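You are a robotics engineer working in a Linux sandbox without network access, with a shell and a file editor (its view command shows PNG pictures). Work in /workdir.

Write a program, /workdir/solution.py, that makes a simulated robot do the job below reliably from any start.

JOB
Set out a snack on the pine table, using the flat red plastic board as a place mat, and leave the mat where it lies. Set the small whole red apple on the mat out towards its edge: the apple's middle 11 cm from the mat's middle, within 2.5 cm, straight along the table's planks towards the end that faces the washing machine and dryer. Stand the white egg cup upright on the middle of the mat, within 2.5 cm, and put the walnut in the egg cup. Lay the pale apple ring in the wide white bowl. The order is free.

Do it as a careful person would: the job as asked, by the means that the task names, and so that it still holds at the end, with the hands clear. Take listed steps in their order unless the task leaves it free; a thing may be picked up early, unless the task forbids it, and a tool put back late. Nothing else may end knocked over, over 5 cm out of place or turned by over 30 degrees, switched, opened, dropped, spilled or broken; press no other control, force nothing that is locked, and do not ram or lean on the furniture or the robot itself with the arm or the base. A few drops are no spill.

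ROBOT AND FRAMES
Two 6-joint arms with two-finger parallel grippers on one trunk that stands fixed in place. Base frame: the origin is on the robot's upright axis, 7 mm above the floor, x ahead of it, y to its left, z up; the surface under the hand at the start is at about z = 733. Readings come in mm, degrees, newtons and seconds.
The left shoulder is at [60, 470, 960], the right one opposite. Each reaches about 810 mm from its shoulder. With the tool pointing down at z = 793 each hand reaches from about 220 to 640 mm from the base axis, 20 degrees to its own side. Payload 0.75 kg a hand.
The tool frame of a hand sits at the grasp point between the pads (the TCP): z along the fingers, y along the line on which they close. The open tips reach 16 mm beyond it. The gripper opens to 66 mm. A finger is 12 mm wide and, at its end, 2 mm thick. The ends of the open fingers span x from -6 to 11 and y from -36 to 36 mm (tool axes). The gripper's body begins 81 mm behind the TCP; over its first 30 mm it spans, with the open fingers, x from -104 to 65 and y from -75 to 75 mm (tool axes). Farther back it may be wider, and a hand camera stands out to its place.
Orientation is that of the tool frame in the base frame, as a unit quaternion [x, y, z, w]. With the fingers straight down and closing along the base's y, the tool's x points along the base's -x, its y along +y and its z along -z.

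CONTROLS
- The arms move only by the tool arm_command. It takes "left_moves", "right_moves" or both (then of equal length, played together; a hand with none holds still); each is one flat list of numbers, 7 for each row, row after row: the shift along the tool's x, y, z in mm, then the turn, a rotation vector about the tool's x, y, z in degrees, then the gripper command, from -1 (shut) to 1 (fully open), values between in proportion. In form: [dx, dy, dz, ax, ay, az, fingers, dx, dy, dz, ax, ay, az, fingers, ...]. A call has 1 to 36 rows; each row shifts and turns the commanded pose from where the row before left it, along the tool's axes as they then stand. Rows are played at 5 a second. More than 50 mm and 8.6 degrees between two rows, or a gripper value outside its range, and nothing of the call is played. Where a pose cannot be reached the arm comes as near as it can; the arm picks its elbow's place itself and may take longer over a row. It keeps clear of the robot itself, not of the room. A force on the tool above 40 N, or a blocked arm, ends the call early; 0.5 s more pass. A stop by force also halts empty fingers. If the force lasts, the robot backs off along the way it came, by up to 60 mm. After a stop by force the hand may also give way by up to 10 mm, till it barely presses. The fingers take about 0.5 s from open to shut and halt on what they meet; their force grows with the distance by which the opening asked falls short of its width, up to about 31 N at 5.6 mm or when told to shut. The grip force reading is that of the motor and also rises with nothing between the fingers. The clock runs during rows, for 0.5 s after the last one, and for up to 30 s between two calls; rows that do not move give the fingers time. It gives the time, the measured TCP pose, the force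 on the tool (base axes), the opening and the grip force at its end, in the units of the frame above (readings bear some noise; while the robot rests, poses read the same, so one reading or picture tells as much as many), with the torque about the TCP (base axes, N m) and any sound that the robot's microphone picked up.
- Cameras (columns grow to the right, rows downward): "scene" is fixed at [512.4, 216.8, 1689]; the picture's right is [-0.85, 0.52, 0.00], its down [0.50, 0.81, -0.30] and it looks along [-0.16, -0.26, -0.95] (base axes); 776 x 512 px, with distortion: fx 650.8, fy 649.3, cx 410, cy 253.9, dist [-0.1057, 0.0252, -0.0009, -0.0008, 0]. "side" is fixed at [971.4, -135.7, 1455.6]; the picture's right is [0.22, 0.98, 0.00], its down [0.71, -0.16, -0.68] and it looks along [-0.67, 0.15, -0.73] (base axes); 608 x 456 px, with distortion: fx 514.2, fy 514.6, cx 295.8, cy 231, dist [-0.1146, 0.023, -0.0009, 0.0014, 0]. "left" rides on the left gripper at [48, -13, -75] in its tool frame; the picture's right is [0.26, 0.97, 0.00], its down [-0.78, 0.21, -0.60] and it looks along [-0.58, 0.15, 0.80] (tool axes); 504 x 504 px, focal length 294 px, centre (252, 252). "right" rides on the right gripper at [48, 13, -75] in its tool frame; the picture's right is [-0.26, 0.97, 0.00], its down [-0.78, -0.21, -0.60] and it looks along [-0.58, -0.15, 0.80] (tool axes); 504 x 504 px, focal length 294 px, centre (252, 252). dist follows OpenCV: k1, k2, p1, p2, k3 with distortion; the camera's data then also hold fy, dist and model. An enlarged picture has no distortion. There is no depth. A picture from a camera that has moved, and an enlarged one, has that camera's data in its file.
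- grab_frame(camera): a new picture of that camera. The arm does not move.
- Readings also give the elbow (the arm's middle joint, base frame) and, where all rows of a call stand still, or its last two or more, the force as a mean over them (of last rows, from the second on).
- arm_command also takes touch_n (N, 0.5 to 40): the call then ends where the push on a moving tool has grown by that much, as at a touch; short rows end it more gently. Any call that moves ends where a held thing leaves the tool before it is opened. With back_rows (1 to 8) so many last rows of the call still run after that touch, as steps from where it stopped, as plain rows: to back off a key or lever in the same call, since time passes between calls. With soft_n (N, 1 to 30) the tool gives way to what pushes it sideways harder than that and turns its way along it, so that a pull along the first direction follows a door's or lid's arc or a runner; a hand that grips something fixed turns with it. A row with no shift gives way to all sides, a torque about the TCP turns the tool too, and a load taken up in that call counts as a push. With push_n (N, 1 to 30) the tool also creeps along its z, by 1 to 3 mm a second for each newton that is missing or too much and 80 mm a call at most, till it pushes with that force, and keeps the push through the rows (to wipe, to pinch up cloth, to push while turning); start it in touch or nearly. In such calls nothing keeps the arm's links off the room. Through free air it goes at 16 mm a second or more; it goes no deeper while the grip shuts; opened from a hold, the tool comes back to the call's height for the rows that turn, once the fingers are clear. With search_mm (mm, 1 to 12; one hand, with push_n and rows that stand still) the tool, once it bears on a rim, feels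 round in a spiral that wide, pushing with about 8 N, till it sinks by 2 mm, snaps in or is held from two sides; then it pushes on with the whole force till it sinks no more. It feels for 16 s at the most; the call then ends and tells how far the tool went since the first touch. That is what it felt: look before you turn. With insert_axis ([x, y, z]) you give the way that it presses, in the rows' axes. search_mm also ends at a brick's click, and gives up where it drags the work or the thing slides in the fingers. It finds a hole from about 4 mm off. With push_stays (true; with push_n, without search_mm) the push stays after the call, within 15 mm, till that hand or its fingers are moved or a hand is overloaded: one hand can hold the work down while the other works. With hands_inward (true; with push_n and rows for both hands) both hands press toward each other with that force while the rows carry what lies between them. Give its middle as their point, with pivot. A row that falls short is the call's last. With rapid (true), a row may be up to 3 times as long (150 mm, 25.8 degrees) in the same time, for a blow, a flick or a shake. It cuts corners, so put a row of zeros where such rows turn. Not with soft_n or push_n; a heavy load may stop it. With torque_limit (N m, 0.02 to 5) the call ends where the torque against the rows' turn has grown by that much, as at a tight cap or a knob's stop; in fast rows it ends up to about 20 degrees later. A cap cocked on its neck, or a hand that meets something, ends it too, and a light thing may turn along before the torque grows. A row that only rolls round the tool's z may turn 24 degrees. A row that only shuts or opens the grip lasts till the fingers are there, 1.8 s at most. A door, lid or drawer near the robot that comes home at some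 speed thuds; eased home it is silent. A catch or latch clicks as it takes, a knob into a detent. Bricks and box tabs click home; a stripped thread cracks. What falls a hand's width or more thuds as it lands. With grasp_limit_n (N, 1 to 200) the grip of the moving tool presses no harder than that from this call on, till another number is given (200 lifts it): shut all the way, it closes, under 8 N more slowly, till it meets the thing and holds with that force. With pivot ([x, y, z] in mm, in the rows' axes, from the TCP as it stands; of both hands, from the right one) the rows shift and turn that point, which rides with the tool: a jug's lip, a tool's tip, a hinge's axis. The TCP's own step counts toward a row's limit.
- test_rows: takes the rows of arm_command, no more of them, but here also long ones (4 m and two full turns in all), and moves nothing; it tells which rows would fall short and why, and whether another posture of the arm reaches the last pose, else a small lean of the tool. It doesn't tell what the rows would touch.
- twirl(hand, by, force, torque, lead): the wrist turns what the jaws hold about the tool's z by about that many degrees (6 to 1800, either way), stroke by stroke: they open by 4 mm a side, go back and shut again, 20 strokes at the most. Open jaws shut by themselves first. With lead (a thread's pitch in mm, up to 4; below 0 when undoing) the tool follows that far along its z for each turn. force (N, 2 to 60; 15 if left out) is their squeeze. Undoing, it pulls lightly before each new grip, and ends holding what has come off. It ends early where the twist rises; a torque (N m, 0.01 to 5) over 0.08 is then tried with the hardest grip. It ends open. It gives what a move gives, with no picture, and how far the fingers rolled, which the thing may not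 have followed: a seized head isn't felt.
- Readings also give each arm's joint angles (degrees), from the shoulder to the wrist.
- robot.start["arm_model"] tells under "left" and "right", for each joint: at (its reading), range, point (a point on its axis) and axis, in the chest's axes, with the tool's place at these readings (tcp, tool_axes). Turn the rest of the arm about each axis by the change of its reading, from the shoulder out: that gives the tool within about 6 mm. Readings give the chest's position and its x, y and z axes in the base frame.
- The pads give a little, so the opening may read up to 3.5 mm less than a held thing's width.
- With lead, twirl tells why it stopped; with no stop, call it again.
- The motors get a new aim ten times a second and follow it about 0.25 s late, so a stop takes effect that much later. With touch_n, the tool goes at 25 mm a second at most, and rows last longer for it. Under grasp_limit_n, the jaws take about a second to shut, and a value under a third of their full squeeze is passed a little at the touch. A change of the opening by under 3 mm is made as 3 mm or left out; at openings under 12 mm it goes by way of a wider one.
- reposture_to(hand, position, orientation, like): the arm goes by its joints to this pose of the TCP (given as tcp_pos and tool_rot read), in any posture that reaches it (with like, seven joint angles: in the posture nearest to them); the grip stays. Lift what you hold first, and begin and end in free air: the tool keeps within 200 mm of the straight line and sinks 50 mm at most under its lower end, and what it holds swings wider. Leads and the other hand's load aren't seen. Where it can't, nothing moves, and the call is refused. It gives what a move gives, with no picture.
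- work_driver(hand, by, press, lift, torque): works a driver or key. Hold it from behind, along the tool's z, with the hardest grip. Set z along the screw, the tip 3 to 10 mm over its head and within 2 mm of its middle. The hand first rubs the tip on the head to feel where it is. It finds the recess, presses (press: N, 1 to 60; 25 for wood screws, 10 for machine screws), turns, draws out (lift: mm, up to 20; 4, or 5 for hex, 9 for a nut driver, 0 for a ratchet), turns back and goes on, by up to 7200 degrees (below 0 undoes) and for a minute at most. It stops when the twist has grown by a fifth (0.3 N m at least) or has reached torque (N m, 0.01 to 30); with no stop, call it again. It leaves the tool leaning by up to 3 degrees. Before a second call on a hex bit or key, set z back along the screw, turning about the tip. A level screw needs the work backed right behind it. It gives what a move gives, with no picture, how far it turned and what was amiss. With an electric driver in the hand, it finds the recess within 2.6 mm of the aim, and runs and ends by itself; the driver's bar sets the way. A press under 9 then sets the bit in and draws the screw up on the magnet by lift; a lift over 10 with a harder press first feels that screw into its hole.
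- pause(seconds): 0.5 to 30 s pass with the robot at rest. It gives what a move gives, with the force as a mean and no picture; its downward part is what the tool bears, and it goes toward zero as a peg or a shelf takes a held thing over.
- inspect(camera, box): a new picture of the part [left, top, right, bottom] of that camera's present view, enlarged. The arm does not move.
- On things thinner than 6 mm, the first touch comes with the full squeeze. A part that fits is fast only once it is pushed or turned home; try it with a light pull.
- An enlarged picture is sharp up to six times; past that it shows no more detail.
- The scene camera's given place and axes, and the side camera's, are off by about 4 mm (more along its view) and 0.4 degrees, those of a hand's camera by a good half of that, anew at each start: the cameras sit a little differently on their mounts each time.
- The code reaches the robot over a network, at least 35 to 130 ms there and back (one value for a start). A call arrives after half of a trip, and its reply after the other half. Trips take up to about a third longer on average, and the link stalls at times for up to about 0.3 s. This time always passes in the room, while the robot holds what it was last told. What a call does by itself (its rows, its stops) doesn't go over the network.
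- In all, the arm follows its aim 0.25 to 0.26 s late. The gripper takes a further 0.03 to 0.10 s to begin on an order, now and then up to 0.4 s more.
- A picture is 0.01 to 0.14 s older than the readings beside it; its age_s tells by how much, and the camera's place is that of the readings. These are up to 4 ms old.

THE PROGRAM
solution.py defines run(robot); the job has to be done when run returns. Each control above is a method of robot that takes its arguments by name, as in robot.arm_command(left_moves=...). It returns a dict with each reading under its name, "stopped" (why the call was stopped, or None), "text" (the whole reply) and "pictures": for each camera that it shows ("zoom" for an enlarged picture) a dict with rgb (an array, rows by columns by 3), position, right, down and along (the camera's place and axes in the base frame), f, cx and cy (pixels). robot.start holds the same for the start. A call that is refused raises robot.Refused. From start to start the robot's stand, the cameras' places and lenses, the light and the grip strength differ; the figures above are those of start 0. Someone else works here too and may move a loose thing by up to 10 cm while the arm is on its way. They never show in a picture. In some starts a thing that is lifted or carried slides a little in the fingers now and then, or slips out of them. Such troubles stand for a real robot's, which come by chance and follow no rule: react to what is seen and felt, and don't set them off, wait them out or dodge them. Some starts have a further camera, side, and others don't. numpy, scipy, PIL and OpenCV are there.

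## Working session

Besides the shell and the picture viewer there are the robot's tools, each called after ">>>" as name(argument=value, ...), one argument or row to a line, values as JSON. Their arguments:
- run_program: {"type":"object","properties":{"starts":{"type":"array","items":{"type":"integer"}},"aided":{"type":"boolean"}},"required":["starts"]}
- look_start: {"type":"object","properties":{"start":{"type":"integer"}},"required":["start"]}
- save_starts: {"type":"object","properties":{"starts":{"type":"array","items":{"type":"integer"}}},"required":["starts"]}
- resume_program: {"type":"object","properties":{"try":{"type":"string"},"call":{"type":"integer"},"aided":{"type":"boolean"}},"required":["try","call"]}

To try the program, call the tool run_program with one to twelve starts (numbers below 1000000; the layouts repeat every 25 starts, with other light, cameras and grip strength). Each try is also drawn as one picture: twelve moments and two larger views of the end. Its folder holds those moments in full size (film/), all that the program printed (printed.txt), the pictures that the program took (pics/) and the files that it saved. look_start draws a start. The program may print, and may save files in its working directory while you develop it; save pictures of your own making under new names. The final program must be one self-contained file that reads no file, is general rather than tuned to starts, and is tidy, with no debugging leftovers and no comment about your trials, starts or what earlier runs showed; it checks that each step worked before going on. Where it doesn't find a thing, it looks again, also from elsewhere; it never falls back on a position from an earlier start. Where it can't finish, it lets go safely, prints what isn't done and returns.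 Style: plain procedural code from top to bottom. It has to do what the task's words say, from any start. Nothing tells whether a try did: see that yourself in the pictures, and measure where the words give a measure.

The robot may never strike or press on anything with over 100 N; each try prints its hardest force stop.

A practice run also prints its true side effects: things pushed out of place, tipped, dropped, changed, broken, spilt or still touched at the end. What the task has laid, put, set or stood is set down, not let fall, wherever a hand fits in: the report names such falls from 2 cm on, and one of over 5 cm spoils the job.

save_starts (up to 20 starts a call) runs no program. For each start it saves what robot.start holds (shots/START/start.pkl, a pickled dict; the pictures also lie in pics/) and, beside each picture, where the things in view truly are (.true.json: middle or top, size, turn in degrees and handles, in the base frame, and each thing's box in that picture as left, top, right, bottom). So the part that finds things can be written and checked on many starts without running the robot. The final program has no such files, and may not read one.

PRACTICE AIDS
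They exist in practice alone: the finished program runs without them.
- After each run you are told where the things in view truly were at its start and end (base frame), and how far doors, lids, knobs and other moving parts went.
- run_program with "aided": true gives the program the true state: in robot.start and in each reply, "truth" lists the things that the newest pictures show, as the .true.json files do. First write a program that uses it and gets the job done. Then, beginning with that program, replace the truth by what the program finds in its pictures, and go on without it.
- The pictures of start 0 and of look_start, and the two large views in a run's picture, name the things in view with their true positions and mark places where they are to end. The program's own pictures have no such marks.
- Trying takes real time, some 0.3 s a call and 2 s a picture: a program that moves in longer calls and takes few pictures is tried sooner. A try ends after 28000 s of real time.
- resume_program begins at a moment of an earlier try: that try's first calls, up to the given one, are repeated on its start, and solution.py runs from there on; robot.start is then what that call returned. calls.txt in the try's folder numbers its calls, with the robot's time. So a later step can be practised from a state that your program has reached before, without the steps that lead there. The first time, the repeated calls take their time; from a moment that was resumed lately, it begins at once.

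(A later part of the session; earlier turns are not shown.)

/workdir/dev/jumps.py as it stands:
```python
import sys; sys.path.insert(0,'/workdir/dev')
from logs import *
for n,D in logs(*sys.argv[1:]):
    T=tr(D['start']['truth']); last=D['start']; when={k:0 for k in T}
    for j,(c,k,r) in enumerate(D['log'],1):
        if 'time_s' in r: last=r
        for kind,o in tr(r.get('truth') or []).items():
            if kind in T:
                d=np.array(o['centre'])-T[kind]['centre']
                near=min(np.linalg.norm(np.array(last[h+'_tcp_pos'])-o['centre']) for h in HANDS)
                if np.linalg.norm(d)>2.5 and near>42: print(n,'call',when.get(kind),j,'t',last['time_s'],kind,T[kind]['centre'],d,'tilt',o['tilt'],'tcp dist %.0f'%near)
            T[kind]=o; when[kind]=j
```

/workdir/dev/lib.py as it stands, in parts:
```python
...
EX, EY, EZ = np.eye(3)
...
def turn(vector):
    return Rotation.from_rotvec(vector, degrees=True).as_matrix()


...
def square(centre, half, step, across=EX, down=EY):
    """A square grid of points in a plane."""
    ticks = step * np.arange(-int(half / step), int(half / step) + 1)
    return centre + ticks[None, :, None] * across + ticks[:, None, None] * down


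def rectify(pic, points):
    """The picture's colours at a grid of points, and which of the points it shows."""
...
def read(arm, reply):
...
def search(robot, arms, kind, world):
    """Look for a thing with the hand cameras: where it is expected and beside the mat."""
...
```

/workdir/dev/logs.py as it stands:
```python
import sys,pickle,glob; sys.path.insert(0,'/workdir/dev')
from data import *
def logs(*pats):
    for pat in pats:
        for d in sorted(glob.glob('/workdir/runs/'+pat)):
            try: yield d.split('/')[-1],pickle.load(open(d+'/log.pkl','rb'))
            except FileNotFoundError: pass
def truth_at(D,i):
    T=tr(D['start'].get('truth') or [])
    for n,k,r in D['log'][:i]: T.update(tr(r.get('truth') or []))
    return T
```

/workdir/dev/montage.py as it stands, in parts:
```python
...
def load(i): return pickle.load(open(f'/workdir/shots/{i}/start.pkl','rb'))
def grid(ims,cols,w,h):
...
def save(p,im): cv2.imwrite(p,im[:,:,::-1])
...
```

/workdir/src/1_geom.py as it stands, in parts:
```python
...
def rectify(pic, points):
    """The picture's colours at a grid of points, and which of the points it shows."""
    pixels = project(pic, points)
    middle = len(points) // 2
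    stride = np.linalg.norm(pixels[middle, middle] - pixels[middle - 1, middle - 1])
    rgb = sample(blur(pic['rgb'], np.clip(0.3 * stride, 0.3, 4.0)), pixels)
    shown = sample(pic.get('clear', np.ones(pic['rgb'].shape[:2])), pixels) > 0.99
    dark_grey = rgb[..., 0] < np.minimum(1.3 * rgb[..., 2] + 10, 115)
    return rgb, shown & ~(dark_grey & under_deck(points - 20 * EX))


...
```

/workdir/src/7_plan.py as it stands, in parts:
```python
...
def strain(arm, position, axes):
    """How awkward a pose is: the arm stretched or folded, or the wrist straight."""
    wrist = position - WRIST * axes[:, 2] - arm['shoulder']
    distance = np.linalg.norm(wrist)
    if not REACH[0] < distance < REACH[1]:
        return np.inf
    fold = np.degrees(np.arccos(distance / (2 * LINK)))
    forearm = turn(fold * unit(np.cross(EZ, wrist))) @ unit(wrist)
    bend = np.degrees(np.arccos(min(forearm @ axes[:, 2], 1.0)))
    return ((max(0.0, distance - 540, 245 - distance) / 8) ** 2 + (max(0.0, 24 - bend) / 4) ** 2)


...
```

>>> run_program(
  starts=[8914,12219,7812,203,216,215,208,207,217,214],
  aided=true,
)

```text
start 8914: the program ran to its end; ended at 195 s after 132 calls; force stops 0; side effects: none; picture: runs/023_start8914/film.png
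truly, at the start (base frame, mm): apple middle [375.0, -348.0, 768.0], turned -88.0 degrees; plastic board middle [387.0, -137.0, 751.0], turned -88.0 degrees; egg cup middle [407.0, 94.0, 776.0], turned -88.0 degrees; walnut middle [268.0, 88.0, 761.0], turned -88.0 degrees; egg cup top [407.0, 94.0, 776.0], turned -88.0 degrees; apple ring middle [256.0, -363.0, 748.0], turned -88.0 degrees; white bowl top [527.0, -372.0, 752.0], turned -88.0 degrees; bowl middle [527.0, -372.0, 768.0], turned -88.0 degrees
truly, at the end (base frame, mm): apple middle [496.0, -141.0, 780.0], turned -96.0 degrees; plastic board middle [387.0, -137.0, 751.0], turned -88.0 degrees; egg cup middle [385.0, -137.0, 788.0], turned -130.0 degrees; walnut middle [384.0, -138.0, 804.0], turned -130.0 degrees; egg cup top [385.0, -137.0, 788.0], turned -130.0 degrees; apple ring middle [524.0, -371.0, 755.0], turned -100.0 degrees; white bowl top [526.0, -370.0, 752.0], turned -88.0 degrees

start 12219: the program ran to its end; ended at 204 s after 145 calls; force stops 0; side effects: none; picture: runs/023_start12219/film.png
truly, at the start (base frame, mm): apple middle [383.0, -247.0, 757.0], turned -86.0 degrees; plastic board middle [389.0, -36.0, 741.0], turned -86.0 degrees; egg cup middle [404.0, 195.0, 766.0], turned -86.0 degrees; walnut middle [264.0, 186.0, 752.0], turned -86.0 degrees; egg cup top [404.0, 195.0, 766.0], turned -86.0 degrees; apple ring middle [264.0, -265.0, 738.0], turned -86.0 degrees; white bowl top [534.0, -267.0, 742.0], turned -86.0 degrees; bowl middle [534.0, -267.0, 759.0], turned -86.0 degrees
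truly, at the end (base frame, mm): apple middle [493.0, -30.0, 769.0], turned -117.0 degrees; plastic board middle [389.0, -36.0, 741.0], turned -86.0 degrees; egg cup middle [384.0, -35.0, 778.0], turned -98.0 degrees; walnut middle [384.0, -34.0, 795.0], turned -19.0 degrees; egg cup top [384.0, -35.0, 778.0], turned -98.0 degrees; apple ring middle [533.0, -266.0, 745.0], turned -92.0 degrees; white bowl top [534.0, -267.0, 742.0], turned -86.0 degrees

start 7812: the program ran to its end; ended at 255 s after 178 calls; force stops 0; side effects: none; picture: runs/023_start7812/film.png
truly, at the start (base frame, mm): apple middle [496.0, 372.0, 761.0], turned -96.0 degrees; plastic board middle [537.0, 579.0, 745.0], turned -96.0 degrees; egg cup middle [591.0, 804.0, 770.0], turned -96.0 degrees; walnut middle [451.0, 819.0, 756.0], turned -96.0 degrees; egg cup top [591.0, 804.0, 770.0], turned -96.0 degrees; apple ring middle [376.0, 374.0, 742.0], turned -96.0 degrees; white bowl top [642.0, 327.0, 746.0], turned -96.0 degrees; bowl middle [642.0, 327.0, 763.0], turned -96.0 degrees
truly, at the end (base frame, mm): apple middle [645.0, 561.0, 773.0], turned -14.0 degrees; plastic board middle [537.0, 579.0, 745.0], turned -96.0 degrees; egg cup middle [536.0, 575.0, 782.0], turned -118.0 degrees; walnut middle [537.0, 575.0, 799.0], turned -149.0 degrees; egg cup top [536.0, 575.0, 782.0], turned -118.0 degrees; apple ring middle [642.0, 328.0, 749.0], turned -88.0 degrees; white bowl top [642.0, 327.0, 746.0], turned -95.0 degrees
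Looking again: the hand camera does not show the cup where it was seen.

start 203: the program ran to its end; ended at 214 s after 156 calls; force stops 0; side effects: none; picture: runs/023_start203/film.png
truly, at the start (base frame, mm): apple middle [402.0, -205.0, 765.0], turned -83.0 degrees; plastic board middle [397.0, 6.0, 747.0], turned -83.0 degrees; egg cup middle [400.0, 238.0, 772.0], turned -83.0 degrees; walnut middle [261.0, 222.0, 758.0], turned -83.0 degrees; egg cup top [400.0, 238.0, 772.0], turned -83.0 degrees; apple ring middle [284.0, -229.0, 744.0], turned -83.0 degrees; white bowl top [555.0, -217.0, 748.0], turned -83.0 degrees; bowl middle [555.0, -217.0, 765.0], turned -83.0 degrees
truly, at the end (base frame, mm): apple middle [507.0, 14.0, 777.0], turned -104.0 degrees; plastic board middle [397.0, 6.0, 747.0], turned -83.0 degrees; egg cup middle [394.0, 5.0, 784.0], turned -104.0 degrees; walnut middle [394.0, 5.0, 801.0], turned -38.0 degrees; egg cup top [394.0, 5.0, 784.0], turned -104.0 degrees; apple ring middle [554.0, -218.0, 751.0], turned -81.0 degrees; white bowl top [556.0, -218.0, 748.0], turned -83.0 degrees
Looking again: the hand camera does not show the ring where it was seen.

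start 216: the program ran to its end; ended at 254 s after 172 calls; force stops 0; side effects: none; picture: runs/023_start216/film.png
truly, at the start (base frame, mm): apple middle [364.0, -292.0, 752.0], turned -93.0 degrees; plastic board middle [393.0, -83.0, 736.0], turned -93.0 degrees; egg cup middle [434.0, 145.0, 761.0], turned -93.0 degrees; walnut middle [294.0, 152.0, 747.0], turned -93.0 degrees; egg cup top [434.0, 145.0, 762.0], turned -93.0 degrees; apple ring middle [244.0, -297.0, 733.0], turned -93.0 degrees; white bowl top [513.0, -329.0, 737.0], turned -93.0 degrees; bowl middle [513.0, -329.0, 754.0], turned -93.0 degrees
truly, at the end (base frame, mm): apple middle [499.0, -92.0, 764.0], turned -112.0 degrees; plastic board middle [393.0, -83.0, 736.0], turned -93.0 degrees; egg cup middle [391.0, -80.0, 773.0], turned -82.0 degrees; walnut middle [391.0, -79.0, 791.0], turned -55.0 degrees; egg cup top [391.0, -80.0, 774.0], turned -82.0 degrees; apple ring middle [509.0, -329.0, 740.0], turned -91.0 degrees; white bowl top [513.0, -329.0, 737.0], turned -93.0 degrees
Looking again: the hand camera does not show the ring where it was seen.

start 215: the program ran to its end; ended at 199 s after 137 calls; force stops 0; side effects: none; picture: runs/023_start215/film.png
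truly, at the start (base frame, mm): apple middle [359.0, -306.0, 767.0], turned -92.0 degrees; plastic board middle [388.0, -97.0, 750.0], turned -92.0 degrees; egg cup middle [427.0, 131.0, 775.0], turned -92.0 degrees; walnut middle [288.0, 137.0, 761.0], turned -92.0 degrees; egg cup top [427.0, 131.0, 775.0], turned -92.0 degrees; apple ring middle [239.0, -311.0, 747.0], turned -92.0 degrees; white bowl top [508.0, -343.0, 751.0], turned -92.0 degrees; bowl middle [508.0, -343.0, 768.0], turned -92.0 degrees
truly, at the end (base frame, mm): apple middle [495.0, -104.0, 779.0], turned -112.0 degrees; plastic board middle [388.0, -97.0, 750.0], turned -92.0 degrees; egg cup middle [391.0, -99.0, 787.0], turned -79.0 degrees; walnut middle [391.0, -100.0, 804.0], turned -169.0 degrees; egg cup top [391.0, -99.0, 787.0], turned -79.0 degrees; apple ring middle [502.0, -342.0, 754.0], turned -92.0 degrees; white bowl top [508.0, -343.0, 751.0], turned -92.0 degrees

start 208: the program ran to its end; ended at 205 s after 148 calls; force stops 0; side effects: none; picture: runs/023_start208/film.png
truly, at the start (base frame, mm): apple middle [418.0, -214.0, 758.0], turned -84.0 degrees; plastic board middle [417.0, -3.0, 743.0], turned -84.0 degrees; egg cup middle [423.0, 229.0, 768.0], turned -84.0 degrees; walnut middle [284.0, 215.0, 753.0], turned -84.0 degrees; egg cup top [423.0, 229.0, 768.0], turned -84.0 degrees; apple ring middle [299.0, -236.0, 740.0], turned -84.0 degrees; white bowl top [570.0, -229.0, 744.0], turned -84.0 degrees; bowl middle [570.0, -229.0, 760.0], turned -84.0 degrees
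truly, at the end (base frame, mm): apple middle [513.0, 4.0, 770.0], turned -95.0 degrees; plastic board middle [417.0, -3.0, 743.0], turned -84.0 degrees; egg cup middle [416.0, 0.0, 780.0], turned -103.0 degrees; walnut middle [416.0, 0.0, 796.0], turned -47.0 degrees; egg cup top [416.0, 0.0, 780.0], turned -103.0 degrees; apple ring middle [568.0, -226.0, 747.0], turned -82.0 degrees; white bowl top [570.0, -229.0, 744.0], turned -84.0 degrees
Looking again: the hand camera does not show the ring where it was seen.

start 207: the program ran to its end; ended at 192 s after 134 calls; force stops 0; side effects: none; picture: runs/023_start207/film.png
truly, at the start (base frame, mm): apple middle [390.0, -247.0, 760.0], turned -88.0 degrees; plastic board middle [402.0, -37.0, 742.0], turned -88.0 degrees; egg cup middle [423.0, 194.0, 767.0], turned -88.0 degrees; walnut middle [283.0, 189.0, 753.0], turned -88.0 degrees; egg cup top [423.0, 194.0, 767.0], turned -88.0 degrees; apple ring middle [271.0, -262.0, 739.0], turned -88.0 degrees; white bowl top [541.0, -272.0, 743.0], turned -88.0 degrees; bowl middle [541.0, -272.0, 759.0], turned -88.0 degrees
truly, at the end (base frame, mm): apple middle [519.0, -28.0, 772.0], turned -120.0 degrees; plastic board middle [402.0, -37.0, 742.0], turned -88.0 degrees; egg cup middle [400.0, -39.0, 779.0], turned -107.0 degrees; walnut middle [400.0, -38.0, 796.0], turned -45.0 degrees; egg cup top [400.0, -39.0, 779.0], turned -107.0 degrees; apple ring middle [542.0, -270.0, 746.0], turned -100.0 degrees; white bowl top [541.0, -272.0, 743.0], turned -88.0 degrees

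start 217: the program ran to its end; ended at 200 s after 130 calls; force stops 0; side effects: none; picture: runs/023_start217/film.png
truly, at the start (base frame, mm): apple middle [366.0, -218.0, 766.0], turned -91.0 degrees; plastic board middle [390.0, -9.0, 750.0], turned -91.0 degrees; egg cup middle [424.0, 221.0, 775.0], turned -91.0 degrees; walnut middle [284.0, 223.0, 761.0], turned -91.0 degrees; egg cup top [424.0, 221.0, 775.0], turned -91.0 degrees; apple ring middle [246.0, -226.0, 747.0], turned -91.0 degrees; white bowl top [515.0, -251.0, 751.0], turned -91.0 degrees; bowl middle [515.0, -251.0, 767.0], turned -91.0 degrees
truly, at the end (base frame, mm): apple middle [494.0, -9.0, 778.0], turned -123.0 degrees; plastic board middle [390.0, -9.0, 750.0], turned -91.0 degrees; egg cup middle [391.0, -8.0, 787.0], turned -105.0 degrees; walnut middle [391.0, -8.0, 804.0], turned -57.0 degrees; egg cup top [391.0, -8.0, 787.0], turned -105.0 degrees; apple ring middle [514.0, -250.0, 754.0], turned -94.0 degrees; white bowl top [515.0, -251.0, 751.0], turned -91.0 degrees

start 214: the program ran to its end; ended at 201 s after 138 calls; force stops 0; side effects: none; picture: runs/023_start214/film.png
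truly, at the start (base frame, mm): apple middle [375.0, -348.0, 768.0], turned -88.0 degrees; plastic board middle [387.0, -137.0, 751.0], turned -88.0 degrees; egg cup middle [407.0, 94.0, 776.0], turned -88.0 degrees; walnut middle [268.0, 88.0, 761.0], turned -88.0 degrees; egg cup top [407.0, 94.0, 776.0], turned -88.0 degrees; apple ring middle [256.0, -363.0, 748.0], turned -88.0 degrees; white bowl top [527.0, -372.0, 752.0], turned -88.0 degrees; bowl middle [527.0, -372.0, 768.0], turned -88.0 degrees
truly, at the end (base frame, mm): apple middle [499.0, -134.0, 780.0], turned -93.0 degrees; plastic board middle [387.0, -137.0, 751.0], turned -88.0 degrees; egg cup middle [385.0, -137.0, 788.0], turned -128.0 degrees; walnut middle [384.0, -136.0, 805.0], turned -141.0 degrees; egg cup top [385.0, -137.0, 788.0], turned -128.0 degrees; apple ring middle [524.0, -372.0, 755.0], turned -97.0 degrees; white bowl top [527.0, -371.0, 752.0], turned -88.0 degrees
```

```bash
cd /workdir; python3 dev/jumps.py '023*' | cut -c10-120; for d in runs/023_*; do echo -n "$(grep 'locate walnut' $d/notes.txt | tail -1 | sed 's/.*tilt., //') "; done; echo; python3 - <<'EOF'
import re,glob,collections
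S=collections.defaultdict(list); M=collections.defaultdict(list)
for f in glob.glob('runs/023_*/notes.txt'):
    L=open(f).read().split('\n')
    for a,b in zip(L,L[1:]):
        m=re.search(r'fit (\w+) sc (\S+)',a)
        if m and (' again ' in b or 'measure_again' in b): S[m[1]].append(float(m[2]))
        m=re.search(r'locate (\w+) .* merit ([\d.]+)',a)
        if m: M[m[1]].append(float(m[2]))
for k in S: print(k,'hand',sorted(S[k])[:7],'scene',sorted(M[k])[:3])
EOF
for s in 208 207; do grep -m1 "] table" runs/023_start$s/notes.txt | cut -c1-110; sed -n '/PLAN apple/,/SET DOWN apple/p' runs/023_start$s/notes.txt | grep -E "PLAN|match|again|TAKEN|touch|glide" | sed 's/spread.*//; s/F \[.*//; s/, \[4.\..*//' | cut -c1-150 | tail -13; done
```

```text
203 call 51 52 t 67.6 ring [284.0, -229.0, 744.0] [  7. -59.   0.] tilt 0 tcp dist 90
203 call 53 54 t 68.9 ring [291.0, -288.0, 744.0] [  4. -30.   0.] tilt 0 tcp dist 113
208 call 49 50 t 66.0 ring [299.0, -236.0, 740.0] [-51.  31.   0.] tilt 0 tcp dist 89
216 call 49 50 t 66.8 ring [244.0, -297.0, 733.0] [-53.  24.   0.] tilt 0 tcp dist 95
216 call 74 75 t 105.3 ring [226.0, -271.0, 733.0] [ 3. -1.  0.] tilt 0 tcp dist 76
7812 call 96 97 t 136.5 cup [591.0, 804.0, 770.0] [-78.  -2.   0.] tilt 0 tcp dist 94
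0) 0) 1) 0) 3) 0) 7) 1) 1) 0) 
apple hand [0.37, 0.37, 0.53, 0.53, 0.54, 0.55, 0.55] scene [0.45, 0.45, 0.46]
ring hand [0.03, 0.07, 0.09, 0.66, 0.73, 0.79, 0.79] scene [0.68, 0.68, 0.68]
bowl hand [0.53, 0.6, 0.63, 0.65, 0.65, 0.66, 0.67] scene [0.76, 0.76, 0.77]
cup hand [0.08, 0.6, 0.64, 0.64, 0.64, 0.66, 0.68] scene [0.67, 0.68, 0.68]
walnut hand [0.46, 0.47, 0.48, 0.49, 0.49, 0.52, 0.52] scene [0.55, 0.55, 0.55]
[3] table 738.9 mat [416.8  -1.  750.9] planks [99.8  6.1  0. ] true ([417.0, -3.0, 743.0], [330.0, 260.0, 12.
[24]       match 0.40 [-6.2 -1.8 -2.1 -1.  -0.   0.5] 
[24]    again apple [9.7 3.6 8. ] foot 747.0 true ([418.0, -214.0, 758.0]
[25]    glide to [ 421.4 -225.4  818. ] err [-0.1  0.3  1.2] 
[26]       match 0.30 [-6.  -3.2 -1.6 -0.5 -0.   0.3] 
[26]    again apple [3.3 2.9 4.7] foot 743.6 true ([418.0, -214.0, 758.0]
[27]    glide to [ 431.9 -206.9  767.3] err [0.1 1.6 0.6] 
[28] TAKEN apple [7.8 0.  4.3]
[29]    glide to [ 434. -205.  798.] err [-1.3  0.3 -0.4] 
[30]    glide to [528.3   8.1 797.9] err [-0.4  0.3  1.6] 
[31]       match 0.38 [-2.8  1.6 -2.1 -0.   0.2  0.4] 
[32]    glide to [528.3   8.1 785.8] err [-0.7  0.1  0. ] 
[39]    touch depth 12.0 781.2/7.8 780.6/6.7 778.7/6.0 777.5/7.7 776.7/6.1 774.9/6.6 774.1/7.9 774.1/8.3 tips z [764.8, 764.9]
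[41]    glide to [519.7  -3.8 823.5] err [-0.   0.3 -2.5] 
[3] table 735.1 mat [396.5 -37.7 747.1] planks [100.   -0.9   0. ] true ([402.0, -37.0, 742.0], [330.0, 260.0,
[24]       match 0.67 [-3.3 -3.1 -2.8 -1.1  0.1  0.4] 
[24]    again apple [3.8 2.8 2.9] foot 738.0 true ([390.0, -247.0, 760.0], [52.0, 52.0, 48.0], 'tilt', 0)
[25]    glide to [ 383.3 -256.1  818. ] err [-1.7  0.7  1. ] 
[26]       match 0.59 [-0.6 -0.8 -1.1 -0.1 -0.   0. ] 
[26]    again apple [0.6 0.8 0.8] foot 735.9 true ([390.0, -247.0, 760.0], [52.0, 52.0, 48.0], 'tilt', 0)
[27]    glide to [ 387. -244.  763.] err [-0.2  1.2  1.2] 
[28] TAKEN apple [6.1 0.  2.2]
[29]    glide to [ 388.  -241.   794.2] err [-1.3 -0.5  0.3] 
[30]    glide to [510.  -35.5 794. ] err [-0.8 -0.9  0.1] 
[31]       match 0.00 [0. 0. 0. 0. 0. 0.] 
[32]    glide to [510.  -35.5 781.9] err [1.  1.4 2.8] 
[39]    touch depth 14.8 782.8/5.1 782.8/5.6 782.5/4.1 782.4/6.2 782.4/8.3 782.1/8.3 781.9/8.5 781.7/9.8 tips z [768.1, 768.2]
[41]    glide to [508.  -37.9 828.4] err [ 0.1  0.3 -2.4] 
```

```bash
cd /workdir && python3 - <<'EOF'
def sub(f,a,b):
    s=open('src/'+f).read(); assert s.count(a)==1,(f,a)
    open('src/'+f,'w').write(s.replace(a,b))
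sub('1_geom.py',"The picture's colours at a grid of points, and which of the points it shows.","The picture's colours at a grid of points, and which of the points it shows unhidden.")
sub('7_plan.py',"""    return ((max(0.0, distance - 540, 245 - distance) / 8) ** 2 + (max(0.0, 24 - bend) / 4) ** 2)""","""    return (max(0.0, distance - 540, 245 - distance) / 8) ** 2 + (max(0.0, 24 - bend) / 4) ** 2""")
EOF
dev/build.sh final; awk 'length>100' solution.py; grep -n -i -E "pickle|open\(|truth|_note|trial|earlier" solution.py; cp solution.py dev/final_v2.py
```

```text
1159 solution.py
570:        trials = mount + np.stack(np.meshgrid(ticks, ticks, ticks), -1).reshape(-1, 3)
571:        pixels = project(pic, np.array(points) - (trials @ arm['axes'].T)[:, None])
573:        mount = trials[scores.argmax()]
```

>>> run_program(
  starts=[20001,21002,22004,23006,24008,25011,26013,27015,28016,29017],
)

```text
start 20001: the program ran to its end; ended at 201 s after 144 calls; force stops 0; side effects: none; picture: runs/024_start20001/film.png
truly, at the start (base frame, mm): apple middle [385.0, -215.0, 773.0], turned -91.0 degrees; plastic board middle [408.0, -5.0, 754.0], turned -91.0 degrees; egg cup middle [441.0, 225.0, 779.0], turned -91.0 degrees; walnut middle [301.0, 226.0, 765.0], turned -91.0 degrees; egg cup top [441.0, 225.0, 780.0], turned -91.0 degrees; apple ring middle [265.0, -223.0, 751.0], turned -91.0 degrees; white bowl top [535.0, -247.0, 755.0], turned -91.0 degrees; bowl middle [535.0, -247.0, 772.0], turned -91.0 degrees
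truly, at the end (base frame, mm): apple middle [517.0, -10.0, 785.0], turned -124.0 degrees; plastic board middle [408.0, -5.0, 754.0], turned -91.0 degrees; egg cup middle [410.0, -9.0, 791.0], turned -112.0 degrees; walnut middle [410.0, -9.0, 808.0], turned -60.0 degrees; egg cup top [410.0, -9.0, 792.0], turned -112.0 degrees; apple ring middle [536.0, -246.0, 758.0], turned -109.0 degrees; white bowl top [535.0, -247.0, 755.0], turned -91.0 degrees

start 21002: the program ran to its end; ended at 195 s after 138 calls; force stops 0; side effects: none; picture: runs/024_start21002/film.png
truly, at the start (base frame, mm): apple middle [410.0, -240.0, 760.0], turned -84.0 degrees; plastic board middle [409.0, -29.0, 743.0], turned -84.0 degrees; egg cup middle [416.0, 202.0, 768.0], turned -84.0 degrees; walnut middle [277.0, 189.0, 753.0], turned -84.0 degrees; egg cup top [416.0, 202.0, 768.0], turned -84.0 degrees; apple ring middle [291.0, -262.0, 740.0], turned -84.0 degrees; white bowl top [562.0, -256.0, 744.0], turned -84.0 degrees; bowl middle [562.0, -256.0, 760.0], turned -84.0 degrees
truly, at the end (base frame, mm): apple middle [511.0, -24.0, 772.0], turned -114.0 degrees; plastic board middle [409.0, -29.0, 743.0], turned -84.0 degrees; egg cup middle [412.0, -26.0, 780.0], turned -102.0 degrees; walnut middle [412.0, -25.0, 796.0], turned -45.0 degrees; egg cup top [412.0, -26.0, 780.0], turned -102.0 degrees; apple ring middle [563.0, -255.0, 747.0], turned -105.0 degrees; white bowl top [562.0, -255.0, 744.0], turned -85.0 degrees

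start 22004: the program ran to its end; ended at 242 s after 158 calls; force stops 0; side effects: none; picture: runs/024_start22004/film.png
truly, at the start (base frame, mm): apple middle [479.0, 435.0, 755.0], turned -92.0 degrees; plastic board middle [507.0, 644.0, 740.0], turned -92.0 degrees; egg cup middle [546.0, 872.0, 765.0], turned -92.0 degrees; walnut middle [406.0, 878.0, 750.0], turned -92.0 degrees; egg cup top [546.0, 872.0, 765.0], turned -92.0 degrees; apple ring middle [358.0, 430.0, 737.0], turned -92.0 degrees; white bowl top [627.0, 399.0, 741.0], turned -92.0 degrees; bowl middle [627.0, 399.0, 757.0], turned -92.0 degrees
truly, at the end (base frame, mm): apple middle [616.0, 637.0, 767.0], turned -114.0 degrees; plastic board middle [507.0, 644.0, 740.0], turned -92.0 degrees; egg cup middle [507.0, 641.0, 777.0], turned -132.0 degrees; walnut middle [507.0, 641.0, 794.0], turned -143.0 degrees; egg cup top [507.0, 641.0, 777.0], turned -132.0 degrees; apple ring middle [625.0, 399.0, 744.0], turned -92.0 degrees; white bowl top [628.0, 399.0, 741.0], turned -93.0 degrees
Looking again: the hand camera does not show the ring where it was seen.

start 23006: the program ran to its end; ended at 267 s after 185 calls; force stops 0; side effects: none; picture: runs/024_start23006/film.png
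truly, at the start (base frame, mm): apple middle [378.0, -227.0, 768.0], turned -88.0 degrees; plastic board middle [390.0, -16.0, 752.0], turned -88.0 degrees; egg cup middle [411.0, 215.0, 777.0], turned -88.0 degrees; walnut middle [271.0, 210.0, 763.0], turned -88.0 degrees; egg cup top [411.0, 215.0, 778.0], turned -88.0 degrees; apple ring middle [258.0, -241.0, 749.0], turned -88.0 degrees; white bowl top [529.0, -251.0, 753.0], turned -88.0 degrees; bowl middle [529.0, -251.0, 770.0], turned -88.0 degrees
truly, at the end (base frame, mm): apple middle [497.0, -12.0, 780.0], turned -123.0 degrees; plastic board middle [390.0, -16.0, 752.0], turned -88.0 degrees; egg cup middle [392.0, -21.0, 789.0], turned -106.0 degrees; walnut middle [392.0, -21.0, 806.0], turned -52.0 degrees; egg cup top [392.0, -21.0, 790.0], turned -106.0 degrees; apple ring middle [532.0, -251.0, 756.0], turned -81.0 degrees; white bowl top [529.0, -251.0, 753.0], turned -88.0 degrees
Looking again: the hand camera does not show the ring where it was seen.

start 24008: the program ran to its end; ended at 229 s after 157 calls; force stops 0; side effects: none; picture: runs/024_start24008/film.png
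truly, at the start (base frame, mm): apple middle [418.0, -214.0, 758.0], turned -84.0 degrees; plastic board middle [417.0, -3.0, 743.0], turned -84.0 degrees; egg cup middle [423.0, 229.0, 768.0], turned -84.0 degrees; walnut middle [284.0, 215.0, 753.0], turned -84.0 degrees; egg cup top [423.0, 229.0, 768.0], turned -84.0 degrees; apple ring middle [299.0, -236.0, 740.0], turned -84.0 degrees; white bowl top [570.0, -229.0, 744.0], turned -84.0 degrees; bowl middle [570.0, -229.0, 760.0], turned -84.0 degrees
truly, at the end (base frame, mm): apple middle [520.0, 2.0, 770.0], turned -115.0 degrees; plastic board middle [417.0, -3.0, 743.0], turned -84.0 degrees; egg cup middle [419.0, 0.0, 780.0], turned -87.0 degrees; walnut middle [418.0, 0.0, 797.0], turned -44.0 degrees; egg cup top [419.0, 0.0, 780.0], turned -87.0 degrees; apple ring middle [570.0, -226.0, 747.0], turned -103.0 degrees; white bowl top [571.0, -229.0, 744.0], turned -84.0 degrees
Looking again: stopped in row 17 (left hand): the held thing left the tool; the commanded pose is now the measured one.

start 25011: the program ran to its end; ended at 195 s after 145 calls; force stops 0; side effects: none; picture: runs/024_start25011/film.png
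truly, at the start (base frame, mm): apple middle [399.0, -196.0, 763.0], turned -89.0 degrees; plastic board middle [417.0, 14.0, 745.0], turned -89.0 degrees; egg cup middle [445.0, 245.0, 770.0], turned -89.0 degrees; walnut middle [305.0, 243.0, 755.0], turned -89.0 degrees; egg cup top [445.0, 245.0, 770.0], turned -89.0 degrees; apple ring middle [279.0, -207.0, 742.0], turned -89.0 degrees; white bowl top [549.0, -224.0, 746.0], turned -89.0 degrees; bowl middle [549.0, -224.0, 762.0], turned -89.0 degrees
truly, at the end (base frame, mm): apple middle [523.0, 12.0, 775.0], turned -116.0 degrees; plastic board middle [417.0, 14.0, 745.0], turned -89.0 degrees; egg cup middle [414.0, 14.0, 782.0], turned -111.0 degrees; walnut middle [415.0, 14.0, 798.0], turned -61.0 degrees; egg cup top [414.0, 14.0, 782.0], turned -111.0 degrees; apple ring middle [551.0, -223.0, 749.0], turned -113.0 degrees; white bowl top [550.0, -225.0, 746.0], turned -89.0 degrees

start 26013: the program ran to its end; ended at 224 s after 145 calls; force stops 0; side effects: none; picture: runs/024_start26013/film.png
truly, at the start (base frame, mm): apple middle [516.0, 410.0, 770.0], turned -84.0 degrees; plastic board middle [512.0, 620.0, 753.0], turned -84.0 degrees; egg cup middle [516.0, 852.0, 778.0], turned -84.0 degrees; walnut middle [377.0, 837.0, 763.0], turned -84.0 degrees; egg cup top [516.0, 852.0, 778.0], turned -84.0 degrees; apple ring middle [398.0, 386.0, 750.0], turned -84.0 degrees; white bowl top [668.0, 397.0, 754.0], turned -84.0 degrees; bowl middle [668.0, 397.0, 770.0], turned -84.0 degrees
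truly, at the end (base frame, mm): apple middle [619.0, 637.0, 782.0], turned -59.0 degrees; plastic board middle [512.0, 620.0, 753.0], turned -84.0 degrees; egg cup middle [517.0, 620.0, 790.0], turned -106.0 degrees; walnut middle [518.0, 619.0, 806.0], turned -135.0 degrees; egg cup top [517.0, 620.0, 790.0], turned -106.0 degrees; apple ring middle [668.0, 395.0, 757.0], turned -44.0 degrees; white bowl top [668.0, 397.0, 754.0], turned -84.0 degrees

start 27015: the program ran to its end; ended at 201 s after 139 calls; force stops 0; side effects: none; picture: runs/024_start27015/film.png
truly, at the start (base frame, mm): apple middle [359.0, -306.0, 767.0], turned -92.0 degrees; plastic board middle [388.0, -97.0, 750.0], turned -92.0 degrees; egg cup middle [427.0, 131.0, 775.0], turned -92.0 degrees; walnut middle [288.0, 137.0, 761.0], turned -92.0 degrees; egg cup top [427.0, 131.0, 775.0], turned -92.0 degrees; apple ring middle [239.0, -311.0, 747.0], turned -92.0 degrees; white bowl top [508.0, -343.0, 751.0], turned -92.0 degrees; bowl middle [508.0, -343.0, 768.0], turned -92.0 degrees
truly, at the end (base frame, mm): apple middle [502.0, -100.0, 779.0], turned -93.0 degrees; plastic board middle [388.0, -97.0, 750.0], turned -92.0 degrees; egg cup middle [385.0, -95.0, 787.0], turned -81.0 degrees; walnut middle [385.0, -95.0, 804.0], turned -53.0 degrees; egg cup top [385.0, -95.0, 787.0], turned -81.0 degrees; apple ring middle [505.0, -343.0, 754.0], turned -94.0 degrees; white bowl top [508.0, -343.0, 751.0], turned -92.0 degrees

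start 28016: the program ran to its end; ended at 202 s after 135 calls; force stops 0; side effects: none; picture: runs/024_start28016/film.png
truly, at the start (base frame, mm): apple middle [364.0, -292.0, 752.0], turned -93.0 degrees; plastic board middle [393.0, -83.0, 736.0], turned -93.0 degrees; egg cup middle [434.0, 145.0, 761.0], turned -93.0 degrees; walnut middle [294.0, 152.0, 747.0], turned -93.0 degrees; egg cup top [434.0, 145.0, 762.0], turned -93.0 degrees; apple ring middle [244.0, -297.0, 733.0], turned -93.0 degrees; white bowl top [513.0, -329.0, 737.0], turned -93.0 degrees; bowl middle [513.0, -329.0, 754.0], turned -93.0 degrees
truly, at the end (base frame, mm): apple middle [505.0, -88.0, 764.0], turned -125.0 degrees; plastic board middle [394.0, -83.0, 736.0], turned -93.0 degrees; egg cup middle [385.0, -81.0, 773.0], turned -81.0 degrees; walnut middle [383.0, -82.0, 790.0], turned -58.0 degrees; egg cup top [385.0, -81.0, 774.0], turned -81.0 degrees; apple ring middle [511.0, -330.0, 740.0], turned -121.0 degrees; white bowl top [513.0, -329.0, 737.0], turned -93.0 degrees

start 29017: the program ran to its end; ended at 201 s after 138 calls; force stops 0; side effects: none; picture: runs/024_start29017/film.png
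truly, at the start (base frame, mm): apple middle [366.0, -218.0, 766.0], turned -91.0 degrees; plastic board middle [390.0, -9.0, 750.0], turned -91.0 degrees; egg cup middle [424.0, 221.0, 775.0], turned -91.0 degrees; walnut middle [284.0, 223.0, 761.0], turned -91.0 degrees; egg cup top [424.0, 221.0, 775.0], turned -91.0 degrees; apple ring middle [246.0, -226.0, 747.0], turned -91.0 degrees; white bowl top [515.0, -251.0, 751.0], turned -91.0 degrees; bowl middle [515.0, -251.0, 767.0], turned -91.0 degrees
truly, at the end (base frame, mm): apple middle [496.0, -15.0, 778.0], turned -122.0 degrees; plastic board middle [390.0, -9.0, 750.0], turned -91.0 degrees; egg cup middle [390.0, -7.0, 787.0], turned -106.0 degrees; walnut middle [389.0, -9.0, 806.0], turned -54.0 degrees; egg cup top [390.0, -7.0, 787.0], turned -106.0 degrees; apple ring middle [512.0, -252.0, 754.0], turned -98.0 degrees; white bowl top [515.0, -251.0, 751.0], turned -91.0 degrees
```

```bash
cd /workdir; cmp solution.py dev/final_v2.py && cmp solution.py runs/024_start29017/solution.py && python3 - <<'EOF'
import sys,glob,json; sys.path.insert(0,'dev')
from lib import *
from montage import *
E={20001:(408,-5,-91,517,-10,410,-9),21002:(409,-29,-84,511,-24,412,-26),22004:(507,644,-92,616,637,507,641),23006:(390,-16,-88,497,-12,392,-21),24008:(417,-3,-84,520,2,419,0),25011:(417,14,-89,523,12,414,14),26013:(512,620,-84,619,637,517,620),27015:(388,-97,-92,502,-100,385,-95),28016:(394,-83,-93,505,-88,385,-81),29017:(390,-9,-91,496,-15,390,-7)}
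def view(s,i):
    f=sorted(glob.glob(f'runs/024_start{s}/pics/*_scene.json'))[i]
    p={k:np.array(v) if isinstance(v,list) else v for k,v in json.load(open(f)).items()}; p['rgb']=cv2.imread(f[:-4]+'png')[...,::-1]
    return (f'{s}:{i}',rectify(p,square(np.array([E[s][0],E[s][1]-50,760.]),310,2.4))[0].astype(np.uint8))
for s,(x,y,a,ax,ay,cx,cy) in E.items():
    g=np.array([x,y,0])+110*turn((a+88.5)*EZ)@EX; print(s,'apple %.0f cup %.0f'%(np.hypot(ax-g[0],ay-g[1]),np.hypot(cx-x,cy-y)),end='; ')
save('dev/v.png',grid([view(s,-1) for s in E]+[view(22004,4),view(23006,4),view(24008,4),view(24008,5),view(24008,6)],5,250,250))
EOF
```

```text
20001 apple 1 cup 4; 21002 apple 8 cup 4; 22004 apple 1 cup 3; 23006 apple 4 cup 5; 24008 apple 8 cup 4; 25011 apple 4 cup 3; 26013 apple 9 cup 5; 27015 apple 6 cup 4; 28016 apple 4 cup 9; 29017 apple 4 cup 2; 
```

View /workdir/dev/v.png

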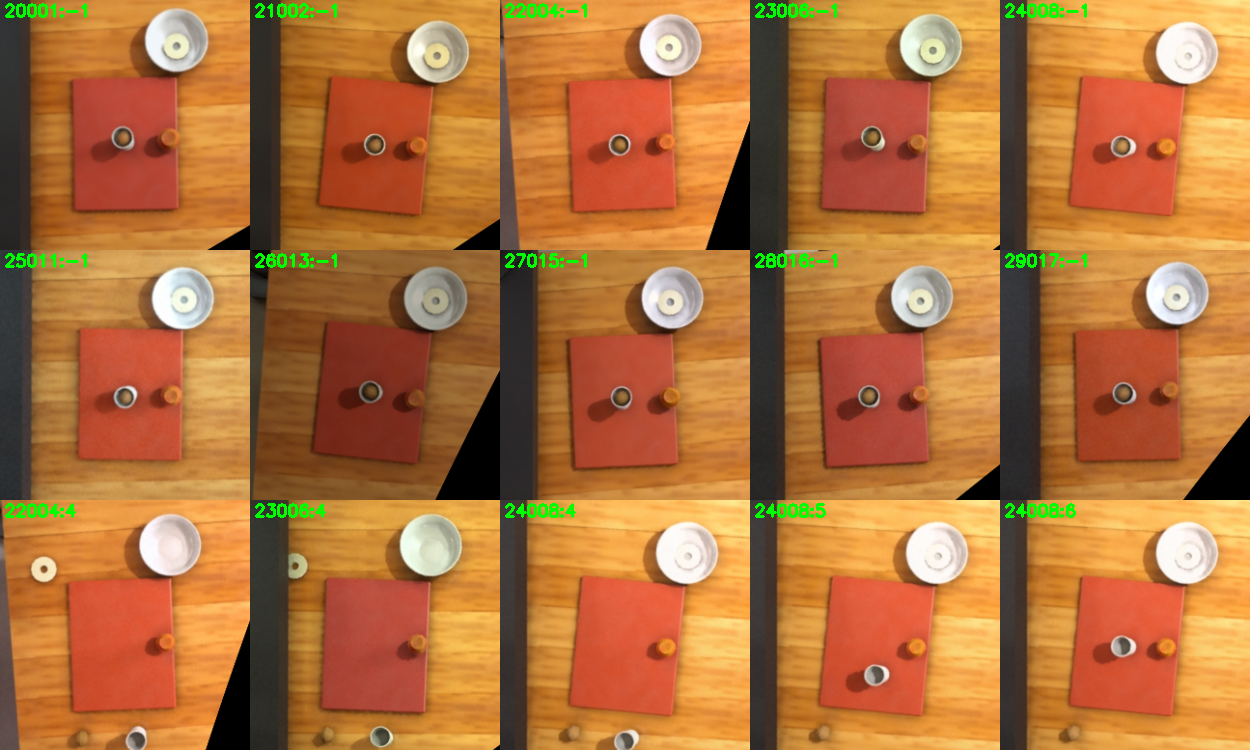

